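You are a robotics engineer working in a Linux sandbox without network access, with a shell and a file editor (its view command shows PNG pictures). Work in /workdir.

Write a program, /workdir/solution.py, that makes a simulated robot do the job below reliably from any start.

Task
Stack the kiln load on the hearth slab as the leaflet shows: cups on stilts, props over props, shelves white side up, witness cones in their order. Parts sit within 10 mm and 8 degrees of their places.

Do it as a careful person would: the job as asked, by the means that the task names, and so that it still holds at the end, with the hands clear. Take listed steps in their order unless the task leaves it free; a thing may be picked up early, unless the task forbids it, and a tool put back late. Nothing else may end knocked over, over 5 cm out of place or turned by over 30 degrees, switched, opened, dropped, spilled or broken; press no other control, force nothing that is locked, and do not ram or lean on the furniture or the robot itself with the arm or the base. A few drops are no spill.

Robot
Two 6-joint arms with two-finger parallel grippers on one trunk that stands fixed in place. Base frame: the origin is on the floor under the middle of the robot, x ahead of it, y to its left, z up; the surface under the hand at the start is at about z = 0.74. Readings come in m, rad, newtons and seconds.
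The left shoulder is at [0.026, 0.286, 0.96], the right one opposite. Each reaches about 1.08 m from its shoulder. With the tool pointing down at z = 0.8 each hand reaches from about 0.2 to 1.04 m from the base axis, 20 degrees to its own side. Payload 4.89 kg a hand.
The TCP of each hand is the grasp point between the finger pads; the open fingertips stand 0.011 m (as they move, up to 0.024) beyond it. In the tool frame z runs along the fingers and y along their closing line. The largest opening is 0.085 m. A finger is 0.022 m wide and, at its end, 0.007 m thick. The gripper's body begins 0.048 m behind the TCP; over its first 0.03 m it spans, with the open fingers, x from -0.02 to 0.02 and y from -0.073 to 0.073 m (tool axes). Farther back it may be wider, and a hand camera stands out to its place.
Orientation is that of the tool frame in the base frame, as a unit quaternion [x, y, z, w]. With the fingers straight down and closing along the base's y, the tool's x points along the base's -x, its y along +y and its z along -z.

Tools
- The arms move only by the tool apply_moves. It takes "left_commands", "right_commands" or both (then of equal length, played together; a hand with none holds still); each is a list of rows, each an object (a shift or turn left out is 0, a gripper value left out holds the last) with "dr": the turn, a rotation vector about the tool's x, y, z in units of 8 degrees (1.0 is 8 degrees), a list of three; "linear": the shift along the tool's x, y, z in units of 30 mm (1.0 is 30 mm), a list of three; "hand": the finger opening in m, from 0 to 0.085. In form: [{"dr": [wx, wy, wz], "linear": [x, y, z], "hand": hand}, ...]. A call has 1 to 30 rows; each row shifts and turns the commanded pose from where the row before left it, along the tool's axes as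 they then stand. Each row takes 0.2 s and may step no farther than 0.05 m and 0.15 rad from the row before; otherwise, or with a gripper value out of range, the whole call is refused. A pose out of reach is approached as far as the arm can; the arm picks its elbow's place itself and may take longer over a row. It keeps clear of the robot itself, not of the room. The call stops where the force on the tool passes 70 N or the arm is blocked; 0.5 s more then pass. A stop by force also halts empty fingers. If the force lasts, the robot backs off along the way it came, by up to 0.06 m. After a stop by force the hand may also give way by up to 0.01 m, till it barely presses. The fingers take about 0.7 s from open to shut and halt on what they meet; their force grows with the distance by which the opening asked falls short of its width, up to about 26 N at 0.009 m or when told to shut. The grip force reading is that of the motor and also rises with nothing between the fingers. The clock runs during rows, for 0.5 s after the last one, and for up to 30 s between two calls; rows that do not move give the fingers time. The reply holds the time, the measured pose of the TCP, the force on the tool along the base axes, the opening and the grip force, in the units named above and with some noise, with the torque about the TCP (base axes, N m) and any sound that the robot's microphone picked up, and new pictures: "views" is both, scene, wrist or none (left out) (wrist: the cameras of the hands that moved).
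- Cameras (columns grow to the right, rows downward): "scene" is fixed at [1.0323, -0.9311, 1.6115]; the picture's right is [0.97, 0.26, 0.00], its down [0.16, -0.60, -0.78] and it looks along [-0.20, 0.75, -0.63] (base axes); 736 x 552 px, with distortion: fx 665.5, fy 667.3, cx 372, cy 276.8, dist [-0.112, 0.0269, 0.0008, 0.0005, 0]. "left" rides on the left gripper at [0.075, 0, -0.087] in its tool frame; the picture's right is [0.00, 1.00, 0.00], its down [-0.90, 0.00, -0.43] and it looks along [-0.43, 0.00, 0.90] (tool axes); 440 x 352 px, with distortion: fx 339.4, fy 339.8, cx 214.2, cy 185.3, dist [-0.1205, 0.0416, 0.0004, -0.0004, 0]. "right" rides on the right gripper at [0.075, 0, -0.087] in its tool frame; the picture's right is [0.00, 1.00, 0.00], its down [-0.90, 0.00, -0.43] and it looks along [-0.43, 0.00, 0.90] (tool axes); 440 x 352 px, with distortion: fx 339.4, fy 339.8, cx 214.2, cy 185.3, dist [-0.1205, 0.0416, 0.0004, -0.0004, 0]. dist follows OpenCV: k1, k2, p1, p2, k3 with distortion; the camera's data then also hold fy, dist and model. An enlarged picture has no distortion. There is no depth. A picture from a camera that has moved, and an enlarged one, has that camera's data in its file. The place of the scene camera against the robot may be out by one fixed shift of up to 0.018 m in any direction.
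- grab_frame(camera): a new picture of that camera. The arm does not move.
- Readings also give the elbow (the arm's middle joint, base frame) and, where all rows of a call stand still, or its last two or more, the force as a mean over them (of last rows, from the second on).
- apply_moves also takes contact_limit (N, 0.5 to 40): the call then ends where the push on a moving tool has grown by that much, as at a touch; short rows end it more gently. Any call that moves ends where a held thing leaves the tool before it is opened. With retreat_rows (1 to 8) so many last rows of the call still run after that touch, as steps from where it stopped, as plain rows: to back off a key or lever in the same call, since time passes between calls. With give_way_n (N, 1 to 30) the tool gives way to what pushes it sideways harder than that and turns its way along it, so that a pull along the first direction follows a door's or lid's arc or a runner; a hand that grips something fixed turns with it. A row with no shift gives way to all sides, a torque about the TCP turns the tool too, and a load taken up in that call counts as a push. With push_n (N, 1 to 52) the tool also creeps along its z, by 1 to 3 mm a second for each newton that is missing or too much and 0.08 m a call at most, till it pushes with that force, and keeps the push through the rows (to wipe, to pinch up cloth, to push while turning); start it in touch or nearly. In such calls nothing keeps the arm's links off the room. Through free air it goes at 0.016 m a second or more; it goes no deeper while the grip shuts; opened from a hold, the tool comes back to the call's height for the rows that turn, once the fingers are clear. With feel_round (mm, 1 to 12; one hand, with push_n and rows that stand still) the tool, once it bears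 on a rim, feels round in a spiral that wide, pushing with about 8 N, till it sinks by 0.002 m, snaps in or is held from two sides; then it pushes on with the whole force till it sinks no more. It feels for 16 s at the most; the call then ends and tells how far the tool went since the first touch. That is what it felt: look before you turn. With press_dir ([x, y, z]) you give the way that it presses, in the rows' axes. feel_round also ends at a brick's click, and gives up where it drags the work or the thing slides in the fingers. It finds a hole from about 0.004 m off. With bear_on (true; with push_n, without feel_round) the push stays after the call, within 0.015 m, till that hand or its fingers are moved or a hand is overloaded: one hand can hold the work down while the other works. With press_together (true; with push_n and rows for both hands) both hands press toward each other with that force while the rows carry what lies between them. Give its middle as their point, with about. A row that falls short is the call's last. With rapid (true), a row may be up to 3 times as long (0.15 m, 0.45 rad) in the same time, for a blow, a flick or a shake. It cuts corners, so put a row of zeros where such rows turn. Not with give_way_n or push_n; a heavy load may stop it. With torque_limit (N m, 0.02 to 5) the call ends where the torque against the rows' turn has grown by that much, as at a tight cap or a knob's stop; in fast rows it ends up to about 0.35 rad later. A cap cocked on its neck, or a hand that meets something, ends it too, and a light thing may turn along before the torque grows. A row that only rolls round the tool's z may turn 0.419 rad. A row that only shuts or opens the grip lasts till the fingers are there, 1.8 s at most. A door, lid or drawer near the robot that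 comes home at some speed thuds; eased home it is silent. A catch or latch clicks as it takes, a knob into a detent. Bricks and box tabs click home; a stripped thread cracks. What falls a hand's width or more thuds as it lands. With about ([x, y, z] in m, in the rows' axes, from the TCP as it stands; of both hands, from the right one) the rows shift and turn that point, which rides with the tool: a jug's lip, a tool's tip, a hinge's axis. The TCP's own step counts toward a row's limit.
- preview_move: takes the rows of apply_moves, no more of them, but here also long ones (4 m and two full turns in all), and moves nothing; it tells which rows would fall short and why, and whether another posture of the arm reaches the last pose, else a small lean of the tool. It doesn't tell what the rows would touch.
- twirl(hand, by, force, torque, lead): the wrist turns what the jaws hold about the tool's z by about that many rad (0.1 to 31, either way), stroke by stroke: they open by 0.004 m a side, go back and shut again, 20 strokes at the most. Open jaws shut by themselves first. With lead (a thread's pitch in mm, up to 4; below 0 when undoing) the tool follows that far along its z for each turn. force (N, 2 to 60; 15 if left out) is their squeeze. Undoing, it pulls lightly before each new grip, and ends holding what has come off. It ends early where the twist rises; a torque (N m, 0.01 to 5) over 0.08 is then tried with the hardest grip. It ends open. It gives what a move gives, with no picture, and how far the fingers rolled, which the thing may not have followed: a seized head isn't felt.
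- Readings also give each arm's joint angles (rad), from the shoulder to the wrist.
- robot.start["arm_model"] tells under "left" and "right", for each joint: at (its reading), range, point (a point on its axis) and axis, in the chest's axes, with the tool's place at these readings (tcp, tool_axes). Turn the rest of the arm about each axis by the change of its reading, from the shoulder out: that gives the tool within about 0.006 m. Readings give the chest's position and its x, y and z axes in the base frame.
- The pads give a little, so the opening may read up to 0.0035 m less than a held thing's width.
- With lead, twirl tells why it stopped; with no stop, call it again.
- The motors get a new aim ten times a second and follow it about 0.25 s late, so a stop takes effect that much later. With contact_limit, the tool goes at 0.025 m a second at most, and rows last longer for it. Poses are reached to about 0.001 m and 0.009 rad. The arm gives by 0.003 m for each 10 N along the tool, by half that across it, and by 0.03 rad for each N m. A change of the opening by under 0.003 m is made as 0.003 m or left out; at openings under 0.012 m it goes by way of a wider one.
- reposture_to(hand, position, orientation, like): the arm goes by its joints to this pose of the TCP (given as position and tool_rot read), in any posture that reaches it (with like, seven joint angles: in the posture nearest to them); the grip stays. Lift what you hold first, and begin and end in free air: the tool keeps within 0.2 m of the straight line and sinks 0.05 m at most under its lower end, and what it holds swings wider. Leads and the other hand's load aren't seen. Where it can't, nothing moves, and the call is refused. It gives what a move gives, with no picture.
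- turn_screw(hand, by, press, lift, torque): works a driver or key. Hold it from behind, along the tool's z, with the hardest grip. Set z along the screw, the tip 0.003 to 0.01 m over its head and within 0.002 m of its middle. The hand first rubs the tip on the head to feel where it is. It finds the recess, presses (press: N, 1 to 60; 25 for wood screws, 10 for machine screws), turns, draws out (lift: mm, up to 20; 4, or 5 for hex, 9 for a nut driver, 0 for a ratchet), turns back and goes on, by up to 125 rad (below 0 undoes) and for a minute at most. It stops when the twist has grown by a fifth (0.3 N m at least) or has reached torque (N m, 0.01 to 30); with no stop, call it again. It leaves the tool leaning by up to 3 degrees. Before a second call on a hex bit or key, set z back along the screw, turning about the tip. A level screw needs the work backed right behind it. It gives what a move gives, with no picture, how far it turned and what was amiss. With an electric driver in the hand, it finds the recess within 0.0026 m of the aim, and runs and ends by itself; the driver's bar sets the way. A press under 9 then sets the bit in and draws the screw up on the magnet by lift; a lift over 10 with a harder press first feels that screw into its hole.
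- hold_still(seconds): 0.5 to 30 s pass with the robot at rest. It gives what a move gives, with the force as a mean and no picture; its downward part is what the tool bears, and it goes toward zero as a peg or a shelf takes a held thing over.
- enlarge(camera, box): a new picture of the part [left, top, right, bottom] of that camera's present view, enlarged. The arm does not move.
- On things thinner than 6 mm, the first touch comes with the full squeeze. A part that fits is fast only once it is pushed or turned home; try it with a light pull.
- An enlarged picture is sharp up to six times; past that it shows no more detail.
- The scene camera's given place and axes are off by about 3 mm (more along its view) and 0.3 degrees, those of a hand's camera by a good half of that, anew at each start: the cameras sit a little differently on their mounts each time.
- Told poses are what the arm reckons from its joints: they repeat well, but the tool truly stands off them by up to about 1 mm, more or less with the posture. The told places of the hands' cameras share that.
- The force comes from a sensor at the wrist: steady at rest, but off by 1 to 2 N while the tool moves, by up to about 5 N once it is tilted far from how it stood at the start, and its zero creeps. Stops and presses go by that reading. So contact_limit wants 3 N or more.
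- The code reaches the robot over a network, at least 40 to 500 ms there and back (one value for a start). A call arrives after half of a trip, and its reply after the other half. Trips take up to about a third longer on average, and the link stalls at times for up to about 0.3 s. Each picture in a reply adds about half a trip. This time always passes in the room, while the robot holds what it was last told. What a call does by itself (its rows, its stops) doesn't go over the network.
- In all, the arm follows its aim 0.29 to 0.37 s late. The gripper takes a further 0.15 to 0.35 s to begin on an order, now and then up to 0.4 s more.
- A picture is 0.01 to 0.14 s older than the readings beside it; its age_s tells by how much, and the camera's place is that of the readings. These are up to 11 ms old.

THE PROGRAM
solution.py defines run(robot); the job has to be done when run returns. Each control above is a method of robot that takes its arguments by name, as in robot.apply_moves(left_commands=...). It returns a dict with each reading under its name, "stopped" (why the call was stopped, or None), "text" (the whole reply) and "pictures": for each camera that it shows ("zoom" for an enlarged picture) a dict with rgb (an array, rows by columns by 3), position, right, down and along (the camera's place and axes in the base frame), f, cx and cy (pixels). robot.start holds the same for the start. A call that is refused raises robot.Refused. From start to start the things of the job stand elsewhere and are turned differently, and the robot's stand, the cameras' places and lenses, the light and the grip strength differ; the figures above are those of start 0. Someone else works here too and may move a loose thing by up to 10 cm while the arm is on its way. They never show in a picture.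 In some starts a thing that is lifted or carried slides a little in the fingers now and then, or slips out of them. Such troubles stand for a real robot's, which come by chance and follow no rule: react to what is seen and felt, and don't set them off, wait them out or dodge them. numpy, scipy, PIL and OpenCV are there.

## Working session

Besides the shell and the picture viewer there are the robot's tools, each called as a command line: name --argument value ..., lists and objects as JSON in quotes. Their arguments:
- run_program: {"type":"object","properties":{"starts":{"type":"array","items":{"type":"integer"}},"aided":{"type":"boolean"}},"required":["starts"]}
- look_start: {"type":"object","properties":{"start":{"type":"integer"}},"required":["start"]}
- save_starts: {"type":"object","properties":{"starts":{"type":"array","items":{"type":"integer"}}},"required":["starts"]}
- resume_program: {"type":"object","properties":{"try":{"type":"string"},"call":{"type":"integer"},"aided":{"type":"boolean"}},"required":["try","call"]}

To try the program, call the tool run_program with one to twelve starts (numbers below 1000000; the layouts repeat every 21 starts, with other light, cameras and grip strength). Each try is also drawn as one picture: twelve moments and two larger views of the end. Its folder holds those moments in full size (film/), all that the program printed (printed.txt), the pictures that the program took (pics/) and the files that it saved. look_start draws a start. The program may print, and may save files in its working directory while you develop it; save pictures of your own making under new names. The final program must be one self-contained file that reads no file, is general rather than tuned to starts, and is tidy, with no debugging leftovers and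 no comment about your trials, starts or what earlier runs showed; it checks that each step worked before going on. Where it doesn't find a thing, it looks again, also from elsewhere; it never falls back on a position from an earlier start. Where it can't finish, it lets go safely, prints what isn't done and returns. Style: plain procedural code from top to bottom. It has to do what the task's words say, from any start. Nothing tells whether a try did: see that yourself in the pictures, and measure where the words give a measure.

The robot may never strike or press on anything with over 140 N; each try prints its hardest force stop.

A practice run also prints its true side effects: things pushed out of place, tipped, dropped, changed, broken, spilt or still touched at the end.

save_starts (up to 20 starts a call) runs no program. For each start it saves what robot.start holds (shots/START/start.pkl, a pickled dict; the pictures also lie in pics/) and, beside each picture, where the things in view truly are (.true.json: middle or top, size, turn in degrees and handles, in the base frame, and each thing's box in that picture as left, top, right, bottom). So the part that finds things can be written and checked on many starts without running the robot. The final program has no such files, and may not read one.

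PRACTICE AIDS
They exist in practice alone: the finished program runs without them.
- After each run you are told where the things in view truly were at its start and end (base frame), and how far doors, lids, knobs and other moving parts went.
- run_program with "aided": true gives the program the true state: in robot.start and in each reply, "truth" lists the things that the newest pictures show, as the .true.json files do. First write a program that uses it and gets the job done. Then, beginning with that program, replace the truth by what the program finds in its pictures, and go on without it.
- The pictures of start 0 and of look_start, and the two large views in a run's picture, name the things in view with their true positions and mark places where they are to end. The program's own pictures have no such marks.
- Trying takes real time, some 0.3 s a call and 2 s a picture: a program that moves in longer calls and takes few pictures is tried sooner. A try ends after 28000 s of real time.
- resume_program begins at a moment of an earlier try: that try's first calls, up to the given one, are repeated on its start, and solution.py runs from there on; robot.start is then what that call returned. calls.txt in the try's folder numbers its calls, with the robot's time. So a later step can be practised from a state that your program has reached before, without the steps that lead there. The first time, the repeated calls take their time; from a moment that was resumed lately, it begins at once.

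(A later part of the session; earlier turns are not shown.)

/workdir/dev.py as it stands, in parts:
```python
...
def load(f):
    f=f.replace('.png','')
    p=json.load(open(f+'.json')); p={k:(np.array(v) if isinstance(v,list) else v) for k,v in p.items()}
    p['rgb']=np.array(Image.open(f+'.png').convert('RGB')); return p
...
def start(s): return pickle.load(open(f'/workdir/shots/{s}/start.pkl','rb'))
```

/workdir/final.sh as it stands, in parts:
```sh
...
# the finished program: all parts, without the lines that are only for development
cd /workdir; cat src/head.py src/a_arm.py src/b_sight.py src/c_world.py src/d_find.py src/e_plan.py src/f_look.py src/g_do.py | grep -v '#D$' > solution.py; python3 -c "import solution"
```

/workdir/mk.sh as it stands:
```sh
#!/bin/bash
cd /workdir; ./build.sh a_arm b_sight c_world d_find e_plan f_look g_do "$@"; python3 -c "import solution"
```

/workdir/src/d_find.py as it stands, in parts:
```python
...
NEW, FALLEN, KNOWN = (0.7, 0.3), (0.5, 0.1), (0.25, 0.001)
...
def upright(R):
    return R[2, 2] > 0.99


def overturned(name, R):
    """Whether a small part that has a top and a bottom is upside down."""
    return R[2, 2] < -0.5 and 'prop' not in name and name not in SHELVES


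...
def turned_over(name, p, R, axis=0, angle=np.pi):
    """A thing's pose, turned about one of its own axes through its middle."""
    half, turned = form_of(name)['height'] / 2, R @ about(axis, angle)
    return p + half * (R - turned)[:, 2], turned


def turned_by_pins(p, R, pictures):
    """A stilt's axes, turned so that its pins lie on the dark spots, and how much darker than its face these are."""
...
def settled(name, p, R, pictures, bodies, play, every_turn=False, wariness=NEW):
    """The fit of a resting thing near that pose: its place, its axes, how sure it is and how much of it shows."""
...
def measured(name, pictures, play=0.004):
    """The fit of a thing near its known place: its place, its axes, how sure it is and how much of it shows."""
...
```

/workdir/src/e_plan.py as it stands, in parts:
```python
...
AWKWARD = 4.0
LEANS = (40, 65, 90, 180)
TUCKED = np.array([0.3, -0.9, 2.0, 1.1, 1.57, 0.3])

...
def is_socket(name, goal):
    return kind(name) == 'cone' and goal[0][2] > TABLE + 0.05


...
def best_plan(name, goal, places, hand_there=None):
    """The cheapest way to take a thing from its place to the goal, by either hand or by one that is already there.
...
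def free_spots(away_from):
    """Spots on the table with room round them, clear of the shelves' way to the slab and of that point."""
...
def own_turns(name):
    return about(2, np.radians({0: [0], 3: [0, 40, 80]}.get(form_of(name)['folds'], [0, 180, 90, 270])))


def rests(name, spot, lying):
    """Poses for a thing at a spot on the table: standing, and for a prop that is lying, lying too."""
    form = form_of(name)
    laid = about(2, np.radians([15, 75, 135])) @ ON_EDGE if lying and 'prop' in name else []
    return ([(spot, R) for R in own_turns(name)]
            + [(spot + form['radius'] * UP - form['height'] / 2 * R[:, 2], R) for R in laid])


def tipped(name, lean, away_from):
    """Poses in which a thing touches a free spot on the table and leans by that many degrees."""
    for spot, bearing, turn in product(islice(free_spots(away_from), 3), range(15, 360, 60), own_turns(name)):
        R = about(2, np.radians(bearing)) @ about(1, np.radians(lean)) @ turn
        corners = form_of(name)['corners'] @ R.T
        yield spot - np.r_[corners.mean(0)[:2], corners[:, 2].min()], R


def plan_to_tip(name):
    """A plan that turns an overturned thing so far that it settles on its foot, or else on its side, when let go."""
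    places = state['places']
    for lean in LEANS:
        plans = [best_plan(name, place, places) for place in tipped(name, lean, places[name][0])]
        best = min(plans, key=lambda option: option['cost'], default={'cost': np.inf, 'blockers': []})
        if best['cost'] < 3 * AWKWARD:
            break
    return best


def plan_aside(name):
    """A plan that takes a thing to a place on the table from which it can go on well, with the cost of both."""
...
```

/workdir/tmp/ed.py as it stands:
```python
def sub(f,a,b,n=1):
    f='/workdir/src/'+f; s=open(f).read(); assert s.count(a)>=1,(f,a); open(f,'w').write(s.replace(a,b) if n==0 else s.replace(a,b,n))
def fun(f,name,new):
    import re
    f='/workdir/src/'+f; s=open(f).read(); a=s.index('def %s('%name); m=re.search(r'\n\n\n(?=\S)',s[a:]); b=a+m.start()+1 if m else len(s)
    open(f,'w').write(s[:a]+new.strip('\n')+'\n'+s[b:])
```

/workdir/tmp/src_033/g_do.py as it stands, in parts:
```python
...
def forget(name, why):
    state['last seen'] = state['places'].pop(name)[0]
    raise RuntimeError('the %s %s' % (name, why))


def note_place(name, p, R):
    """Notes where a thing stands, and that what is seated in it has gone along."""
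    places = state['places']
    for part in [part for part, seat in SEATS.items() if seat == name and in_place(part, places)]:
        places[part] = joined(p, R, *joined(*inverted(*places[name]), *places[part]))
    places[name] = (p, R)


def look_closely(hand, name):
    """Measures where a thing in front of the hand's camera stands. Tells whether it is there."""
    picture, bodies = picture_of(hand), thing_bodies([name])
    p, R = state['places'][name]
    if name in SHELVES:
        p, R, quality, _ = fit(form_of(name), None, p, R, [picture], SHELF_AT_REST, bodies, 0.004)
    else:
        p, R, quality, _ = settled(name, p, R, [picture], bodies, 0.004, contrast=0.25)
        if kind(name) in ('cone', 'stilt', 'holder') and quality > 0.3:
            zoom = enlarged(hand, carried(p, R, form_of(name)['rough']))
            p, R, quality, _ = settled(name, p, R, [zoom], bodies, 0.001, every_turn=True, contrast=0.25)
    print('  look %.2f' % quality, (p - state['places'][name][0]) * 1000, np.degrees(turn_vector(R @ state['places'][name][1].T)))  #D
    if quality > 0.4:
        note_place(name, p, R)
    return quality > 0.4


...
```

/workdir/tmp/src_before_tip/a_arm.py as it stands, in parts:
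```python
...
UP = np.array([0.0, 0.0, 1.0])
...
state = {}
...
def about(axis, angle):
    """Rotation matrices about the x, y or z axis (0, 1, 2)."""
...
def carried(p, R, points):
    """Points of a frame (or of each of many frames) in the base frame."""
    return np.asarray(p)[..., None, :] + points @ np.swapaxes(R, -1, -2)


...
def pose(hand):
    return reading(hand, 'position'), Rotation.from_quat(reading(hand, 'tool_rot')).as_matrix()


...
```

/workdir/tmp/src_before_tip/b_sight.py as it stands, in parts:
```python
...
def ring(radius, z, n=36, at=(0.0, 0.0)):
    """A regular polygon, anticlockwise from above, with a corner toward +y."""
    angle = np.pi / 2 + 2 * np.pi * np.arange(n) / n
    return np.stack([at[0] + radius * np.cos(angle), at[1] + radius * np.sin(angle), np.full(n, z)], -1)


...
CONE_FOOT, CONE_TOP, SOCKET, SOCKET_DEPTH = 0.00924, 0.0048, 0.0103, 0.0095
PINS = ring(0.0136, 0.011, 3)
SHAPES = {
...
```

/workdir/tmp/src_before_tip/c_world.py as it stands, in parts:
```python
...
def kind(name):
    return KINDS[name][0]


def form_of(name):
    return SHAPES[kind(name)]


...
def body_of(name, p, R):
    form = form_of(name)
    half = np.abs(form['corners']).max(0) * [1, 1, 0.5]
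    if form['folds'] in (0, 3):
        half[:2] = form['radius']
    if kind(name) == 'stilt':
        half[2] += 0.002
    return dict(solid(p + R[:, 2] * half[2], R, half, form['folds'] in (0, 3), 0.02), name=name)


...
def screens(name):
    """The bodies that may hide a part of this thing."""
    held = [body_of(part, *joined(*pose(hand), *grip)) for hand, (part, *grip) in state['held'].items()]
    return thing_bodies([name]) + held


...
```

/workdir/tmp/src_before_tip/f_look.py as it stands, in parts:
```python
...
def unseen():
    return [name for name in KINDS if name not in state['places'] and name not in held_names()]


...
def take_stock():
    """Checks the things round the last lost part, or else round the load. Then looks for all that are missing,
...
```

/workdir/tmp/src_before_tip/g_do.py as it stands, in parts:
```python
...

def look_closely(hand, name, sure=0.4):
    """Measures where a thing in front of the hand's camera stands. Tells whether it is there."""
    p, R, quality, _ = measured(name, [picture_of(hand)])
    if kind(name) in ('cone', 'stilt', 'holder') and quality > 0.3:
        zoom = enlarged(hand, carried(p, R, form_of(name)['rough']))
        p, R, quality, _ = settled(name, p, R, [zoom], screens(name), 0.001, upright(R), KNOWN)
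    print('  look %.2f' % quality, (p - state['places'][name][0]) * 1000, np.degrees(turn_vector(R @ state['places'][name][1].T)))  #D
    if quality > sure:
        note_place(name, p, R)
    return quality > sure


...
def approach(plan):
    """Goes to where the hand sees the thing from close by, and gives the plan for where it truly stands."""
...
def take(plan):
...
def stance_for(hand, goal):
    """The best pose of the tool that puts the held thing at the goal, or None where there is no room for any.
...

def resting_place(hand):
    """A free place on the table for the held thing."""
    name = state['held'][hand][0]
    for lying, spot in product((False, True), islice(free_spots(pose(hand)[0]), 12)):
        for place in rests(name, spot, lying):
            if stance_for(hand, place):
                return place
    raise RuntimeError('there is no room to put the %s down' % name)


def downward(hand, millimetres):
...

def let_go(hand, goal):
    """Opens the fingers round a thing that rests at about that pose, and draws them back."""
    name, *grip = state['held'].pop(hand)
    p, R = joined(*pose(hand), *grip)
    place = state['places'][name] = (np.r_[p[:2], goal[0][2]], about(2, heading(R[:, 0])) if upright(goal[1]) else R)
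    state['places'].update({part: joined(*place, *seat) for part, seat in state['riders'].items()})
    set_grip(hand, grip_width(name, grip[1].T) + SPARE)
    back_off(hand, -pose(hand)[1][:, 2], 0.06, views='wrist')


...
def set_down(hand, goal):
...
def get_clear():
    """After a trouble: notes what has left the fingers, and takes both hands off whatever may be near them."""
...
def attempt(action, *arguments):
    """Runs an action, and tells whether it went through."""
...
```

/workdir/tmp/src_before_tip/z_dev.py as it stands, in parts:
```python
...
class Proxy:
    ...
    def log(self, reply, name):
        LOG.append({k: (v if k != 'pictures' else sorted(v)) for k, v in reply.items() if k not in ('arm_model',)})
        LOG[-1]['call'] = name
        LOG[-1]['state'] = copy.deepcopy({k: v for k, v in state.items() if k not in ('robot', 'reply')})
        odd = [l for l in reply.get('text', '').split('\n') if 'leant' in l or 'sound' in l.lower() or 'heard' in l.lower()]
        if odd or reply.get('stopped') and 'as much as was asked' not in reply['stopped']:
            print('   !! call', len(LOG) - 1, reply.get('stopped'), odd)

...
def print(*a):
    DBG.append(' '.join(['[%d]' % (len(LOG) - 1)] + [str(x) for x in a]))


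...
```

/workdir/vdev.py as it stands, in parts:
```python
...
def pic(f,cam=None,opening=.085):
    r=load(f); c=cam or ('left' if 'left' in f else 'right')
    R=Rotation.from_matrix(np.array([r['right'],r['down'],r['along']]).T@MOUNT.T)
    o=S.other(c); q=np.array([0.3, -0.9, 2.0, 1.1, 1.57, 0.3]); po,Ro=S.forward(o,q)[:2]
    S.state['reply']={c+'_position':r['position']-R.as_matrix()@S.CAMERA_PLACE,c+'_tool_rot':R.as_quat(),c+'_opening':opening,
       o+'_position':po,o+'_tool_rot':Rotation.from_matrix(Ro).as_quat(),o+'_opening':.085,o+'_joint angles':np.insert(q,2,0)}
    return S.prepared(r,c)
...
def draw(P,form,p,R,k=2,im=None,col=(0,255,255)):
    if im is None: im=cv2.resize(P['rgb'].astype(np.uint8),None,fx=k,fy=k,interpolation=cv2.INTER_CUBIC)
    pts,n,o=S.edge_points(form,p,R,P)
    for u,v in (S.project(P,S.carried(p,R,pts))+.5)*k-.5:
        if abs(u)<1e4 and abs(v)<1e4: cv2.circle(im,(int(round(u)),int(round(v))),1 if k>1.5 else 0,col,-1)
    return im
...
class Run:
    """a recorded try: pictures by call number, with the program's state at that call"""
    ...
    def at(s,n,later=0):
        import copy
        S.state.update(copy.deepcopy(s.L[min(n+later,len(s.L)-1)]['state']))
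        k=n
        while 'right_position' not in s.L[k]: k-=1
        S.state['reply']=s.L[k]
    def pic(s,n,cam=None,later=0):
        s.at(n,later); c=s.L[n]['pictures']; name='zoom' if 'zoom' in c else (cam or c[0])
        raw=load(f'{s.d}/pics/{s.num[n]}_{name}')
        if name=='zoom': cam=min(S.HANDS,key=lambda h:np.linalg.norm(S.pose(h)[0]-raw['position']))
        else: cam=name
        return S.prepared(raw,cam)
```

```bash
cd /workdir; cat src/a_arm.py
```

```text
from itertools import islice, product

import cv2
import numpy as np
from scipy.spatial.transform import Rotation

UP = np.array([0.0, 0.0, 1.0])
TABLE = 0.74
HANDS = ('right', 'left')

# Everything that the program knows while it runs.
state = {}
chance = np.random.default_rng(0)


# ---------------------------------------------------------------- geometry

def unit(v):
    v = np.asarray(v, float)
    return v / np.linalg.norm(v, axis=-1, keepdims=True)


def about(axis, angle):
    """Rotation matrices about the x, y or z axis (0, 1, 2)."""
    angle = np.asarray(angle, float)
    i, j = (axis + 1) % 3, (axis + 2) % 3
    R = np.zeros(angle.shape + (3, 3))
    R[..., axis, axis] = 1
    R[..., i, i] = R[..., j, j] = np.cos(angle)
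    R[..., j, i], R[..., i, j] = np.sin(angle), -np.sin(angle)
    return R


def turn_vector(R):
    return Rotation.from_matrix(R).as_rotvec()


def turn_matrix(v):
    return Rotation.from_rotvec(v).as_matrix()


def heading(v):
    return np.arctan2(v[..., 1], v[..., 0])


def wrap(angle, period=2 * np.pi):
    return (angle + period / 2) % period - period / 2


def pointing(yaw, tilt=0.0):
    """The tool with a level closing line, tilted from straight down toward the heading yaw."""
    return about(2, yaw) @ about(1, np.pi - np.asarray(tilt))


def carried(p, R, points):
    """Points of a frame (or of each of many frames) in the base frame."""
    return np.asarray(p)[..., None, :] + points @ np.swapaxes(R, -1, -2)


# ---------------------------------------------------------------- the arms

SHOULDER = np.array([0.06, -0.42, 0.96])
UPPER_ARM, FOREARM, SIDE_STEP, WRIST, HAND_LENGTH = 0.425, 0.392, 0.134, 0.100, 0.242
JOINT_RANGE = np.array([[-2.9, 2.9], [-1.6, 1.9], [0.2, 2.7], [-1.08, 4.68], [-2.88, 2.88], [-2.98, 2.98]])
CAMERA_PLACE = np.array([0.075, 0.0, -0.087])
CAMERA_LEAN = np.radians(25.4)
WIDEST = 0.085
FRAME, BORDER = np.array([440, 352]), 20


def mirror(hand):
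    return np.array([1.0, 1.0 if hand == 'right' else -1.0, 1.0])


def inverse(hand, p, R, flipped=False):
    """Joint angles for tool poses, and whether each is in reach. The left arm mirrors the right."""
    m = mirror(hand)
    x, z = R[..., 0] * m, R[..., 2] * m
    w = p * m - HAND_LENGTH * z - SHOULDER
    pan = heading(w) - np.arcsin(np.clip(SIDE_STEP / np.hypot(w[..., 0], w[..., 1]), -1, 1))
    x, z, w = (np.einsum('...ji,...j->...i', about(2, pan), v) for v in (x, z, w))
    side = np.where(flipped, -1.0, 1.0)
    bend = side * np.arccos(np.clip(z[..., 1], -1, 1))
    pitch = np.arctan2(-side * z[..., 0], -side * z[..., 2])
    c, s = np.cos(pitch), np.sin(pitch)
    roll = np.arctan2(np.sin(bend) * x[..., 1] + np.cos(bend) * (s * x[..., 0] + c * x[..., 2]),
                      s * x[..., 2] - c * x[..., 0])
    out, up = w[..., 0] - WRIST * c, w[..., 2] + WRIST * s
    elbow = np.arccos(np.clip((out ** 2 + up ** 2 - UPPER_ARM ** 2 - FOREARM ** 2)
                              / (2 * UPPER_ARM * FOREARM), -1, 1))
    lift = np.arctan2(out, up) - np.arctan2(FOREARM * np.sin(elbow), UPPER_ARM + FOREARM * np.cos(elbow))
    wrist = wrap(lift + elbow - pitch - 1.8) + 1.8
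    q = np.stack([pan, lift, elbow, wrist, bend, roll], -1)
    in_range = ((q >= JOINT_RANGE[:, 0]) & (q <= JOINT_RANGE[:, 1])).all(-1)
    # Folded far back, the wrist would bring the fingers' linkage or the camera against the forearm.
    fold = np.minimum(2.88 - 0.32 * np.cos(side * roll - 1.15) ** 2, 2.38 + 0.45 * (side * roll + 0.72) ** 2)
    return q, in_range & (np.abs(bend) > 0.2) & (np.abs(bend) < fold)


def forward(hand, q):
    """Tool position and axes for joint angles, and balls (centres, radii) that cover the arm."""
    q = np.asarray(q, float)
    pan = about(2, q[..., 0])
    upper = pan @ about(1, q[..., 1])
    fore = upper @ about(1, q[..., 2])
    wrist = fore @ about(1, -q[..., 3])
    R = wrist @ about(0, -q[..., 4]) @ about(1, q[..., 5]) @ np.array([[-1, 0, 0], [0, 0, 1], [0, 1, 0.0]])
    side = pan[..., 1]
    elbow = SHOULDER + UPPER_ARM * upper[..., 2]
    first = elbow + FOREARM * fore[..., 2]
    second = first + SIDE_STEP * side
    third = second + WRIST * wrist[..., 0]
    balls = [(elbow + d * side, 0.068) for d in (0.035, 0.09, 0.15)]
    balls += [(elbow + 0.138 * side - d * upper[..., 2], 0.06) for d in (0.1, 0.2)]
    balls += [(elbow + 0.007 * side + 0.03 * k * fore[..., 2], radius)
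              for k, radius in enumerate([0.044, 0.05, 0.056, 0.061, 0.061] + [0.042] * 9, -1)]
    balls += [(elbow - 0.017 * side + d * fore[..., 2], 0.05) for d in (0.305, 0.335)]
    balls += [(first + d * side, 0.052) for d in (-0.025, 0.02, 0.07)]
    balls += [(second + d * wrist[..., 0], 0.05) for d in (-0.025, 0.015, 0.055)]
    m = mirror(hand)
    return ((third + HAND_LENGTH * R[..., 2]) * m, R * m[:, None] * m,
            np.stack([b[0] for b in balls], -2) * m, np.array([b[1] for b in balls]))


def fingertip(width):
    """How far the fingertips stand beyond the TCP at this opening."""
    return np.sqrt(0.0575 ** 2 - (width / 2 - 0.0055) ** 2) - 0.033


def gripper_balls(width):
    """Balls (x, y, z, radius; tool frame) that cover the hand. The first 42 are the fingers' ends."""
    tip, half = fingertip(width), width / 2
    balls = []
    for s in (-1, 1):
        balls += [(x, s * (half + 0.0035), tip - d, 0.0035)
                  for x in (-0.0078, 0, 0.0078) for d in (0.0032, 0.011, 0.019, 0.027, 0.034)]
        balls += [(x, s * (half + 0.008), tip - d, 0.006) for x in (-0.004, 0.004) for d in (0.012, 0.022, 0.033)]
    for s in (-1, 1):
        inner, root = np.array([half + 0.008, tip - 0.045]), np.array([0.013, -0.0775])
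        outer, crank = np.array([half + 0.024, tip - 0.051]), np.array([0.055 + 0.19 * half, -0.064 - 0.5 * half])
        for share in (0, 0.3, 0.6):
            y, z = inner + share * (root - inner)
            balls += [(x, s * y, z, 0.009) for x in (-0.011, 0.011)]
        for share in (0, 0.25, 0.5, 0.75, 1):
            y, z = outer + share * (crank - outer)
            balls += [(x, s * y, z, 0.008) for x in (-0.006, 0.006)]
        balls += [(0, s * 0.01, -0.068, 0.022), (0, s * 0.027, -0.088, 0.023)]
        balls += [(-0.044, s * 0.01, z, 0.018) for z in (-0.093, -0.115)]
    balls += [(0, 0, z, 0.044) for z in (-0.12, -0.145, -0.175)]
    balls += [(0, 0, z, 0.049) for z in (-0.205, -0.24, -0.272)]
    balls += [(0.08, 0, -0.102, 0.027), (0.05, 0, -0.118, 0.014)]
    return np.array(balls)


# ---------------------------------------------------------------- keeping clear

def solid(centre, R, half, round_=False, margin=0.025):
    """A box, or a cylinder about its z, that the robot passes no nearer than the margin."""
    return {'centre': np.asarray(centre, float), 'R': R, 'half': np.asarray(half, float),
            'round': round_, 'margin': margin}


def distance(body, points):
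    local = np.abs((points - body['centre']) @ body['R'])
    if body['round']:
        d = np.stack([np.hypot(local[..., 0], local[..., 1]), local[..., 2]], -1) - body['half'][1:]
    else:
        d = local - body['half']
    return np.sqrt((np.maximum(d, 0) ** 2).sum(-1)) + np.minimum(d.max(-1), 0)


def gaps(points, radii, bodies, enough=0.04):
    """For each set of balls, the smallest distance to each of the bodies (at most enough)."""
    least = np.full(points.shape[:-2] + (len(bodies),), enough)
    sets = points.reshape(-1, *points.shape[-2:])
    low, high = sets.min(0), sets.max(0)
    middle, spread = (low + high) / 2, np.linalg.norm(high - low, axis=-1) / 2 + radii
    for k, body in enumerate(bodies):
        near = distance(body, middle) - spread < enough
        if near.any():
            least[..., k] = np.minimum(enough, (distance(body, points[..., near, :]) - radii[near]).min(-1))
    return least


def arm_balls(hand, q, tool):
    p, R, centres, radii = forward(hand, q)
    return np.concatenate([carried(p, R, tool[:, :3]), centres], -2), np.concatenate([tool[:, 3], radii])


def arm_gap(hand, q, tool, bodies):
    return gaps(*arm_balls(hand, q, tool), bodies).min(-1)


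def other(hand):
    return HANDS[hand == HANDS[0]]


def other_arm(hand, q=None):
    """Coarse bodies for the arm that does not move."""
    ends = np.array([[0, y, z, 0.055] for y in (-0.035, 0.035) for z in (-0.02, -0.08)]
                    + [[0.05, 0, -0.1, 0.06]] + [[0, 0, z, 0.055] for z in (-0.15, -0.21, -0.27)])
    centres, radii = arm_balls(other(hand), joints(other(hand)) if q is None else q, ends)
    return [solid(c, np.eye(3), [r + 0.005] * 3, True) for c, r in zip(centres, radii)]


def between(a, b, step=0.012):
    """Joint angles on the way from a to b, about a step of the hand apart."""
    length = np.abs(b - a) @ [0.9, 0.9, 0.6, 0.3, 0.25, 0.12]
    return np.linspace(a, b, int(length / step) + 2)


def shifted(hand, q, shift):
    p, R = forward(hand, q)[:2]
    return inverse(hand, p + shift, R, q[4] < 0)


def find_way(hand, start, goal, tool, bodies):
    """Joint angles to pass through: straight if that is free, else over the top or round.

    The way comes no nearer to a body than its margin, or than one of the way's ends already is.
    """
    ends = gaps(*arm_balls(hand, np.array([start, goal]), tool), bodies)
    if ends[1].min() <= 0:
        return None
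    allowed = np.minimum([body['margin'] for body in bodies], ends.min(0) - 0.002)

    def free(a, b):
        return bool((gaps(*arm_balls(hand, between(a, b), tool), bodies) >= allowed).all())

    def detours(q):
        home = unit((SHOULDER * mirror(hand) - forward(hand, q)[0]) * [1, 1, 0])
        inward = mirror(hand) * [0, 1, 0]
        found = [(0.0, [])]
        for up, back, aside in ((0.03, 0, 0), (0.06, 0, 0), (0.1, 0, 0), (0.15, 0, 0), (0.22, 0, 0), (0.3, 0, 0),
                                (0.04, 0.05, 0), (0.1, 0.08, 0), (0, 0.1, 0), (0.03, 0.18, 0), (0.17, 0.15, 0),
                                (0.25, 0.25, 0), (0, 0, 0.06), (0.05, 0, 0.06), (0.12, 0, 0.08), (0.1, 0.1, 0.1)):
            via, ok = shifted(hand, q, up * UP + back * home + aside * inward)
            if ok and np.abs(via - q).max() < 1.5 and free(q, via):
                found.append((up + back + aside, [via]))
        return found

    if free(start, goal):
        return [start, goal]
    outs, backs = detours(start), detours(goal)
    options = sorted(((a + b, [start] + out, back + [goal]) for a, out in outs for b, back in backs),
                     key=lambda option: option[0])
    for _, out, back in options[1:]:
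        if free(out[-1], back[0]):
            return out + back
    for _ in range(300):
        _, out, back = options[chance.integers(len(options))]
        via = (out[-1] + back[0]) / 2 + chance.normal(0, 1, 6) * [0.2, 0.3, 0.3, 0.5, 0.3, 0.5]
        via = np.clip(via, JOINT_RANGE[:, 0], JOINT_RANGE[:, 1])
        if via[4] * goal[4] > 0.1 and free(out[-1], via) and free(via, back[0]):
            return out + [via] + back
    return None


# ---------------------------------------------------------------- moving

def noted(reply):
    state['reply'] = reply
    return reply


def reading(hand, name):
    return np.array(state['reply'][hand + '_' + name])


def pose(hand):
    return reading(hand, 'position'), Rotation.from_quat(reading(hand, 'tool_rot')).as_matrix()


def joints(hand):
    return np.delete(reading(hand, 'joint angles'), 2)


def opening(hand):
    return float(np.clip(reading(hand, 'opening'), 0, WIDEST))


def rows_between(p, R, p1, R1, step=0.048, turn=0.145):
    w = turn_vector(R.T @ R1)
    n = int(max(np.linalg.norm(p1 - p) / step, np.linalg.norm(w) / turn)) + 1
    return [{'linear': list((R @ turn_matrix(w * i / n)).T @ (p1 - p) / n / 0.03),
             'dr': list(w / n / np.radians(8))} for i in range(n)]


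def send(hand, rows, views=None, **options):
    """Plays the rows, in as many calls as it takes. A call that is stopped is the last."""
    for i in range(0, len(rows), 30):
        if views and i + 30 >= len(rows):
            options['views'] = views
        reply = noted(state['robot'].apply_moves(**{hand + '_commands': rows[i:i + 30]}, **options))
        if reply['stopped']:
            break
    return reply


def straight(hand, p, R=None, step=0.02, **options):
    now = pose(hand)
    return send(hand, rows_between(*now, p, now[1] if R is None else R, step), **options)


def follow(hand, way, pace=1.0, width=None, **options):
    """Moves through the joint angles of a way, easing into each corner."""
    rows, (p, R) = [], pose(hand)
    for a, b in zip(way[:-1], way[1:]):
        points, axes = forward(hand, np.linspace(a, b, 21))[:2]
        length = 20 * np.linalg.norm(np.diff(points, axis=0), axis=1).max()
        turn = 20 * np.linalg.norm(turn_vector(np.swapaxes(axes[:-1], 1, 2) @ axes[1:]), axis=1).max()
        n = int(max(length / 0.044, turn / 0.135, np.abs(b - a).max() / 0.2) / pace) + 1
        shares = np.r_[0.35, np.arange(1, n), n - 0.35, n] / n if n > 1 else np.array([0.5, 1.0])
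        for p1, R1 in zip(*forward(hand, a + shares[:, None] * (b - a))[:2]):
            rows += rows_between(p, R, p1, R1)
            p, R = p1, R1
    if width is not None:
        rows[0]['hand'] = width
    return send(hand, rows, **options)
```

```bash
cd /workdir; sed -n 60,80p vdev.py; cat > tmp/tip1.py <<'E'
from vdev import *
import time
S.print=print
np.set_printoptions(precision=2,suppress=True)
L=pickle.load(open(glob.glob('runs/056_start284*')[0]+'/log.pkl','rb'))
n=next(i for i,r in enumerate(L) if len(r['state'].get('places',{}))==20 and r['state']['clutter']!=None and not r['state']['unknown'])
for name in ['second stilt','blue cup','dish','holder']:
    S.state.update(pickle.loads(pickle.dumps(L[n]['state']))); S.state['reply']=L[n]
    p,R=S.state['places'][name]
    S.state['places'][name]=S.turned_over(name,p+(0.004*S.UP if 'stilt' in name else 0),R)
    for lean in (40,50,65,70,90,180):
        t=time.time()
        plans=[S.best_plan(name,pl,S.state['places']) for pl in S.tipped(name,lean,p)]
        b=min(plans,key=lambda o:o['cost'])
        s=''
        if np.isfinite(b['cost']):
            Rt=b['stance'][1]; s='%s tilt %.0f camz %.2f %s'%(b['hand'],np.degrees(np.arccos(-Rt[2,2])),Rt[2,0],b['blockers'])
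        print(name,lean,'%.1f'%b['cost'],sum(np.isfinite(x['cost']) for x in plans),len(plans),s,'%.1fs'%(time.time()-t))
E
python3 -c "exec(open('tmp/tip1.py').read())"
```

```text
    """a recorded try: pictures by call number, with the program's state at that call"""
    def __init__(s,d):
        s.d=glob.glob(f'/workdir/runs/{d}*')[0]; s.L=pickle.load(open(s.d+'/log.pkl','rb'))
        F=sorted(glob.glob(s.d+'/pics/*.png')); nums=sorted({os.path.basename(f).split('_')[0] for f in F},key=int)
        s.num=dict(zip([n for n,r in enumerate(s.L) if r.get('pictures')],nums))
    def at(s,n,later=0):
        import copy
        S.state.update(copy.deepcopy(s.L[min(n+later,len(s.L)-1)]['state']))
        k=n
        while 'right_position' not in s.L[k]: k-=1
        S.state['reply']=s.L[k]
    def pic(s,n,cam=None,later=0):
        s.at(n,later); c=s.L[n]['pictures']; name='zoom' if 'zoom' in c else (cam or c[0])
        raw=load(f'{s.d}/pics/{s.num[n]}_{name}')
        if name=='zoom': cam=min(S.HANDS,key=lambda h:np.linalg.norm(S.pose(h)[0]-raw['position']))
        else: cam=name
        return S.prepared(raw,cam)
second stilt 40 inf 0 54  34.2s
second stilt 50 inf 0 54  36.4s
second stilt 65 4.5 3 54 left tilt 45 camz 0.71 [] 35.9s
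second stilt 70 2.5 33 54 right tilt 45 camz -0.71 [] 38.8s
second stilt 90 1.5 54 54 right tilt 35 camz -0.57 [] 42.6s
second stilt 180 1.0 54 54 right tilt 24 camz -0.41 [] 48.7s
blue cup 40 1.5 3 18 right tilt 65 camz 0.91 [] 18.8s
blue cup 50 1.1 4 18 right tilt 55 camz 0.82 [] 19.9s
blue cup 65 0.7 17 18 right tilt 35 camz -0.57 [] 19.5s
blue cup 70 0.6 18 18 right tilt 35 camz -0.57 [] 22.5s
blue cup 90 0.3 18 18 right tilt 12 camz -0.21 [] 18.3s
blue cup 180 0.0 18 18 right tilt 0 camz -0.00 [] 19.3s
dish 40 inf 0 18  6.4s
dish 50 inf 0 18  6.7s
dish 65 3.6 6 18 right tilt 45 camz -0.71 [] 7.2s
dish 70 1.5 8 18 right tilt 45 camz -0.71 [] 7.4s
dish 90 0.5 16 18 right tilt 24 camz -0.41 [] 6.4s
dish 180 0.5 18 18 right tilt 12 camz -0.21 [] 7.2s
holder 40 7.1 4 72 right tilt 55 camz 0.82 ['second short prop'] 4.1s
holder 50 3.0 4 72 right tilt 45 camz 0.71 [] 4.1s
holder 65 1.1 27 72 right tilt 24 camz -0.41 [] 4.2s
holder 70 1.1 31 72 right tilt 24 camz -0.41 [] 4.2s
holder 90 0.7 36 72 right tilt 24 camz -0.41 [] 4.2s
holder 180 1.3 72 72 right tilt 12 camz 0.21 [] 4.8s
```

```bash
cd /workdir; python3 - <<'E'
exec(open('tmp/ed.py').read())
sub('e_plan.py','''LEANS = (40, 65, 90, 180)
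''','')
fun('e_plan.py','tipped','''
def tipped(name, away_from):
    """Lists of poses at free spots on the table for an overturned thing: leaning so that it settles on its foot when
    it is let go, then on its side, and then upside down as it is."""
    spots = list(islice(free_spots(away_from), 3))
    for lean in np.radians([40 if kind(name) == 'cup' else 68, 90, 180]):
        turns = [about(2, bearing) @ about(1, lean) @ turn
                 for bearing, turn in product(np.radians(range(15, 360, 60)), own_turns(name))]
        outlines = carried(np.zeros(3), np.array(turns), form_of(name)['corners'])
        middles = np.c_[outlines.mean(1)[:, :2], outlines[..., 2].min(1)]
        yield [(spot - middle, R) for spot in spots for middle, R in zip(middles, turns)]
''')
fun('e_plan.py','plan_to_tip','''
def plan_to_tip(name):
    """A plan that turns an overturned thing as far toward upright as a hand can."""
    places, best = state['places'], {'cost': np.inf, 'blockers': []}
    for poses in tipped(name, places[name][0]):
        best = min([best] + [best_plan(name, place, places) for place in poses], key=lambda option: option['cost'])
        if best['cost'] < 3 * AWKWARD:
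            break
    return best
''')
fun('g_do.py','resting_place','''
def resting_place(hand):
    """A free place on the table for the held thing."""
    name, here = state['held'][hand][0], pose(hand)[0]
    places = [rests(name, spot, lying) for lying, spot in product((False, True), islice(free_spots(here), 12))]
    for place in chain(*tipped(name, here) if overturned(name, state['lost'][name][1]) else places):
        if stance_for(hand, place):
            return place
    raise RuntimeError('there is no room to put the %s down' % name)
''')
sub('a_arm.py','import islice, product','import chain, islice, product')
sub('g_do.py','''    let_go(hand, goal)
    if is_socket(name, goal):
''','''    let_go(hand, goal)
    if 'prop' not in name and not upright(goal[1]):
        forget(name)
        return get_clear()
    if is_socket(name, goal):
''')
sub('g_do.py','''        p, R, quality, _ = settled(name, p, R, [zoom], screens(name), 0.001, upright(R), KNOWN)
''','''        p, R, quality, _ = settled(name, p, R, [zoom], screens(name), 0.001, upright(R), KNOWN)
        if kind(name) == 'stilt' and upright(R): print('  pins %.2f' % turned_by_pins(p, R, [zoom])[1])  #D
        if kind(name) == 'stilt' and upright(R) and turned_by_pins(p, R, [zoom])[1] < 0.4:
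            p, R = turned_over(name, p + PIN_LENGTH * UP, R)
            p, R, quality, _ = settled(name, p, R, [zoom], screens(name), 0.003, False, KNOWN)
''')
sub('g_do.py','''    """Measures where a thing in front of the hand's camera stands. Tells whether it is there."""''','''    """Measures where a thing in front of the hand's camera stands. Tells whether it is there.
    A stilt that shows no pins is standing on them."""''')
sub('b_sight.py','''PINS = ring(0.0136, 0.011, 3)''','''PINS, PIN_LENGTH = ring(0.0136, 0.011, 3), 0.004''')
sub('c_world.py','''half[2] += 0.002''','''half[2] += PIN_LENGTH / 2''')
E
cat build.sh; cat > src/z_cap.py <<'E'


CAPSIZE = ('second stilt', 'green cup', 'dish', 'holder')
_stack = stack


def capsize(name):
    places = state['places']
    spots = list(islice(free_spots(places[name][0]), 3))
    lean = np.radians(140 if 'cup' in name else 112)
    best = {'cost': np.inf}
    for spot, bearing in product(spots, np.radians(range(15, 360, 60))):
        R = about(2, bearing) @ about(1, lean)
        c = form_of(name)['corners'] @ R.T
        plan = best_plan(name, (spot - np.r_[c.mean(0)[:2], c[:, 2].min()], R), places)
        if plan['cost'] < best['cost'] and not plan['blockers']:
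            best = plan
    print('CAPSIZE', name, best['cost'])
    if best['cost'] < np.inf:
        plan = approach(best)
        take(plan)
        set_down(plan['hand'], plan['goal'])
        take_stock()


def stack():
    if state['robot'].start['t'] < 1:
        for name in CAPSIZE:
            if not attempt(capsize, name):
                attempt(get_clear)
                if state['held']:
                    attempt(put_aside, list(state['held'])[0])
                attempt(take_stock)
        print('CAPSIZED')
    _stack()
E
./mk.sh z_dev
```

```text
#!/bin/bash
# build.sh parts...
cd /workdir; for f in "$@"; do cat src/$f.py; done > solution.py
```

resume_program --try "057_start300" --call 43

```text
start 300: the program ran to its end; ended at 1542 s after 382 calls; force stops 0; side effects: none; picture: runs/058_start300/film.png
truly, at the start (base frame, m): hearth slab middle [0.78, 0.004, 0.755], turned -43.0 degrees; tall kiln prop middle [0.626, 0.163, 0.772], turned -13.0 degrees; short kiln prop middle [0.651, 0.114, 0.765], turned 136.0 degrees; tall kiln prop middle [0.686, 0.347, 0.772], turned -56.0 degrees; short kiln prop middle [0.516, -0.085, 0.765], turned 43.0 degrees; tall kiln prop middle [0.741, 0.142, 0.772], turned 57.0 degrees; short kiln prop middle [0.675, 0.219, 0.765], turned -75.0 degrees; kiln stilt middle [0.532, -0.004, 0.746], turned 175.0 degrees; chalky espresso cup middle [0.566, 0.108, 0.761], turned 38.0 degrees; kiln stilt middle [0.569, 0.253, 0.746], turned -167.0 degrees; chalky espresso cup middle [0.52, 0.178, 0.761], turned -71.0 degrees; kiln shelf middle [1.018, -0.108, 0.826], turned 135.0 degrees; kiln shelf middle [1.047, -0.146, 0.826], turned 135.0 degrees; cone holder middle [0.771, -0.209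, 0.746], turned -112.0 degrees; witness cone middle [0.891, -0.12, 0.76], turned -68.0 degrees; witness cone middle [1.079, -0.209, 0.76], turned 57.0 degrees
truly, at the end (base frame, m): hearth slab middle [0.78, 0.004, 0.755], turned -43.0 degrees; tall kiln prop middle [0.695, 0.005, 0.802], turned -16.0 degrees; short kiln prop middle [0.697, 0.001, 0.869], turned 130.0 degrees; tall kiln prop middle [0.782, -0.082, 0.802], turned -57.0 degrees; short kiln prop middle [0.783, -0.081, 0.869], turned -72.0 degrees; kiln stilt middle [0.817, -0.019, 0.776], turned -163.0 degrees; kiln stilt middle [0.754, 0.04, 0.776], turned 76.0 degrees; chalky espresso cup middle [0.818, -0.019, 0.804], turned -69.0 degrees; kiln shelf middle [0.78, 0.004, 0.839], turned -133.0 degrees; kiln shelf middle [0.78, 0.004, 0.898], turned -133.0 degrees; cone holder middle [0.773, -0.006, 0.85], turned -43.0 degrees; witness cone middle [0.795, -0.023, 0.868], turned -43.0 degrees; terracotta salt dish middle [0.775, -0.003, 0.914], turned -38.0 degrees
[55] Trouble: the first stilt is not where it was
[72] Trouble: the first stilt is not where it was
[78] Trouble: the way to the first stilt is not free
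[95] Trouble: a move was stopped: stopped in row 13 (right hand): the held thing left the tool; the commanded 
[381] The load is stacked.
```

```bash
cd /workdir; head -70 runs/058_start300/dbg.txt | cut -c1-200
```

```text
[40]    looked 0 []
[40] second stilt right 2.6 tilt 12 aside 
[42]   pins 1.24
[42]   look 0.93 [ 0.3 -0.5  0. ] [ 0. -0.  0.]
[43]   again 0.88 [0.1 0.6 0. ]
[45]   grip 33.3 32.1 [ 0.1 -0.4 -0.2]
[47]   held 0.77 False [-1.7  0.4  0.3] [ 0.  -0.2 -0. ] open 33.3
[50]   down 0.6 [-0.2  0. ] [-0.8 -0.4 -0.1]
[53]   pins 1.27
[53]   look 0.93 [ 2.3  0.5 -0. ] [ 0. -0. -0.]
[53]   off [ 1.8 -1.  -0. ] -0.0
[53] first stilt right 3.4 tilt 12  
[55]   pins 0.00
[55]   look 0.37 [ 4.4 -2.3 13. ] [169.2  61.4   0. ]
[55] Trouble: the first stilt is not where it was
[59]    found first stilt 0.64 [715.6 122.1 746.5] tilt 0
[59]    looked 0 []
[59] first tall prop right 0.1 tilt 0 aside 
[60]   look 0.80 [ 0.2 -0.5  0. ] [-0. -0. -0.]
[61]   again 0.76 [-0.1  0.1  0. ]
[63]   grip 25.6 36.3 [-0.1  0.1  0.1]
[65]   held 0.70 False [-1.1  0.7  1.1] [ 0.1  1.3 -0. ] open 25.3
[68]   down 0.3 [ 0.6 -0.4] [-0.2 -0.4  0.4]
[70]   look 0.82 [0.7 0.  0. ] [-0.  0.  0.]
[70]   off [ 1.7 -0.3  0. ] -59.9
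[70] first stilt right 1.3 tilt 12  
[72]   pins 0.00
[72]   look 0.33 [-5.7  2.1 13. ] [ -38.2 -175.9   -0. ]
[72] Trouble: the first stilt is not where it was
[76]    found first stilt 0.63 [715.9 122.7 746.5] tilt 0
[76]    looked 0 []
[76] first stilt right 1.3 tilt 12  
[78]   pins 0.01
[78]   look 0.90 [-0.1 -2.2 13. ] [ 116.7 -137.1   -0. ]
[78] Trouble: the way to the first stilt is not free
[78] second short prop right 0.0 tilt 0 aside 
[79]   look 0.83 [-0.9 -0.2 -0. ] [ 0. -0. -0.]
[80]   again 0.82 [ 0.3  0.1 -0. ]
[82]   grip 24.0 40.4 [0.  1.4 0.6]
[84]   held 0.61 False [-0.  -0.6  0.4] [-0.  -1.3  0. ] open 24.0
[87]   down 0.6 [0.1 0.3] [-0.5 -0.6  1.4]
[89]   look 0.87 [ 0.7  0.3 -0. ] [ 0.  0. -0.]
[89]   off [ 0.6  0.5 -0. ] 109.8
[89] second tall prop right 0.0 tilt 0 aside 
[90]   look 0.83 [-0.  -1.4  0. ] [-0. -0.  0.]
[91]   again 0.83 [-0.1  0.3 -0. ]
[93]   grip 25.6 34.5 [-0.4  0.2 -0.2]
[95]    !! call 95 stopped in row 13 (right hand): the held thing left the tool; the commanded pose is now the measured one ['heard: thud']
[95] Trouble: a move was stopped: stopped in row 13 (right hand): the held thing left the tool; the commanded pose is now the measured one
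[98]    found second tall prop 0.74 [412.5 122.8 753.1] tilt 90
[98]    looked 0 []
[98] first stilt right 3.7 tilt 55  
[100]   look 0.94 [-1.5  0.  -0. ] [0.  0.  2.8]
[101]   again 0.90 [ 0.4 -0.2  0. ]
[103]   grip 33.6 40.3 [ 0.  -0.3  0.2]
[106]   held 0.78 False [ 0.3 -0.4  1.3] [0.  2.7 0. ] open 33.3
[109]   down 2.0 [0.4 0.1] [-0.1  2.7  3.6]
[115]    check yellow cone 0.90 1.00 [3.2 2.5 0. ]
[115]    found first stilt 0.80 [ 661.8 -371.5  746.5] tilt 0
[115]    looked 0 []
[115] first stilt right 1.3 tilt 12  
[118]   pins 1.27
[118]   look 0.87 [ 0.6 -0.9 -0. ] [ 0. -0. -0.]
[119]   again 0.85 [-0.3 -0.1 -0. ]
[121]   grip 33.3 32.2 [ 0.  -0.9  0.9]
[123]   held 0.67 False [-0.   0.5  0.2] [ 0.   1.3 -0. ] open 33.3
[126]   down 0.1 [0.3 0.4] [-1.  -1.3  0.4]
[129]   pins 1.27
[129]   look 0.77 [ 1.1 -0.6 -0. ] [ 0. -0. -2.]
[129]   off [ 1.1  0.8 -0. ] -2.1
```

View /workdir/runs/058_start300/film.png

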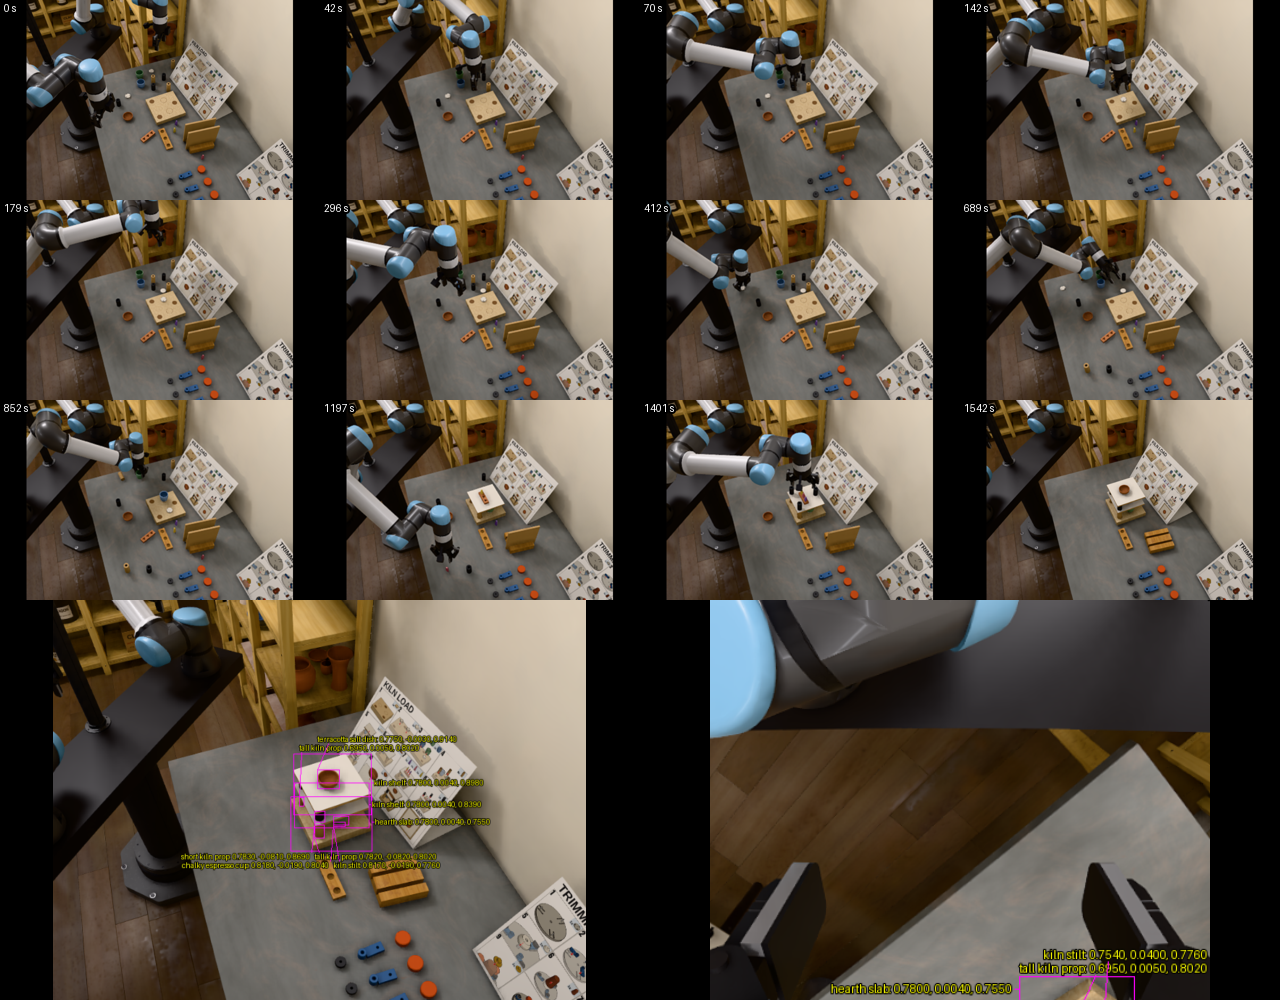

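```bash
cd /workdir; cat > tmp/tip2.py <<'E'
from vdev import *
S.print=lambda *a:None
np.set_printoptions(precision=1,suppress=True)
r=Run('058_start300'); print(len(r.num), list(r.num.items())[:3], sorted(os.listdir(r.d+'/pics'))[:6])
ims=[]
for n in (54,71,77):
    W=r.pic(n,'right'); Z=r.pic(n+1); r.at(n+1); name='first stilt'
    p,R,q,_=S.measured(name,[W]); print(n,'whole',q,p*1000)
    p,R,q,_=S.settled(name,p,R,[Z],S.screens(name),.001,True,S.KNOWN); print('  zoom',q,p*1000)
    im=draw(Z,S.form_of(name),p,R,1)
    ray=(W['eye']-p)/(W['eye']-p)[2]
    for shift in (S.UP,ray):
        S.state['places'][name]=S.turned_over(name,p+.004*shift,R)
        a,A,q,_=S.measured(name,[W]); print('  over whole',q,a*1000)
        a,A,q,_=S.settled(name,a,A,[Z],S.screens(name),.001,False,S.KNOWN); print('  over zoom',q,a*1000)
    ims.append(draw(Z,S.form_of(name),a,A,1,im,(255,0,0)))
Image.fromarray(np.hstack([cv2.resize(i,(440,352)) for i in ims])).save('tmp/m.png')
E
python3 -c "exec(open('tmp/tip2.py').read())"; grep -c . runs/058_start300/dbg.txt; grep cpu runs/058_start300/dbg.txt
```

```text
185 [(2, '064'), (3, '065'), (4, '067')] ['064_right.json', '064_right.png', '065_right.json', '065_right.png', '067_right.json', '067_right.png']
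54 whole 0.6827238133223792 [718.6 121.9 740. ]
  zoom 0.4438457397941907 [718.6 121.9 740. ]
  over whole 0.9205025360406487 [716.5 121.3 753. ]
  over zoom 0.9395695248962211 [715.8 121.  753. ]
  over whole 0.9206713491031987 [716.5 121.3 753. ]
  over zoom 0.939705303335259 [715.8 121.  753. ]
71 whole 0.6575886216017736 [712. 124. 740.]
  zoom 0.42973225048594477 [711.9 123.4 740. ]
  over whole 0.9067557333625278 [714.2 121.6 753. ]
  over zoom 0.9206767291654845 [713.9 121.2 753. ]
  over whole 0.9102914666598669 [714.2 121.6 753. ]
  over zoom 0.9210176247769829 [713.9 121.2 753. ]
77 whole 0.6613305105472114 [717.4 119.5 740. ]
  zoom 0.5065271959194957 [716.9 119.9 740. ]
  over whole 0.9091606465631662 [716.2 119.9 753. ]
  over zoom 0.9020107774853011 [715.8 120.5 753. ]
  over whole 0.9092712094227643 [716.2 119.9 753. ]
  over zoom 0.9023330605868205 [715.8 120.5 753. ]
232
[382] cpu 498.5
```

```bash
cd /workdir; python3 - <<'E'
exec(open('tmp/ed.py').read())
sub('g_do.py','''            p, R = turned_over(name, p + PIN_LENGTH * UP, R)
            p, R, quality, _ = settled(name, p, R, [zoom], screens(name), 0.003, False, KNOWN)
''','''            note_place(name, *turned_over(name, p + PIN_LENGTH * UP, R))
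            return look_closely(hand, name)
''')
sub('g_do.py','''def look_closely(hand, name, sure=0.4):''','''def look_closely(hand, name):''')
sub('g_do.py','''    if quality > sure:
        note_place(name, p, R)
    return quality > sure''','''    if quality > 0.4:
        note_place(name, p, R)
    return quality > 0.4''')
s=open('src/z_cap.py').read()
s=s[:s.index('def stack():')].replace("('second stilt', 'green cup', 'dish', 'holder')","(('green cup', 'holder'), ('dish', 'blue cup'), ('holder', 'dish'))")+'''def right_it(name):
    plan = plan_aside(name)
    for _ in range(3):
        if plan['blockers']:
            plan = plan_aside(plan['blockers'][0])
    print('RIGHT', plan['name'], plan['hand'], plan['cost'], 'goal lean %.0f' % np.degrees(np.arccos(0.99999 * plan['goal'][1][2, 2])), 'cpu %.0f' % time.process_time())
    plan = approach(plan)
    take(plan)
    set_down(plan['hand'], plan['goal'])


def tidy():
    attempt(get_clear)
    if state['held']:
        attempt(put_aside, list(state['held'])[0])


def stack():
    for name in CAPSIZE[int(state['places']['slab'][0][0] * 1000) % 3]:
        if not attempt(capsize, name):
            tidy()
        for _ in range(4):
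            if unseen():
                attempt(take_stock)
            if name in state['places'] and upright(state['places'][name][1]):
                print('UPRIGHT', name)
                break
            if not attempt(right_it, name):
                tidy()
'''
open('src/z_cap.py','w').write(s)
E
grep -n "look_closely(" src/*.py | grep -v "^src/z_"; ./mk.sh z_dev z_cap
```

```text
src/g_do.py:12:def look_closely(hand, name):
src/g_do.py:22:            return look_closely(hand, name)
src/g_do.py:91:        if not look_closely(hand, name):
src/g_do.py:252:        if not look_closely(hand, 'holder'):
src/g_do.py:309:        look_closely(hand, 'holder')
src/g_do.py:310:    if not look_closely(other(hand) if name in SHELVES else hand, name):
```

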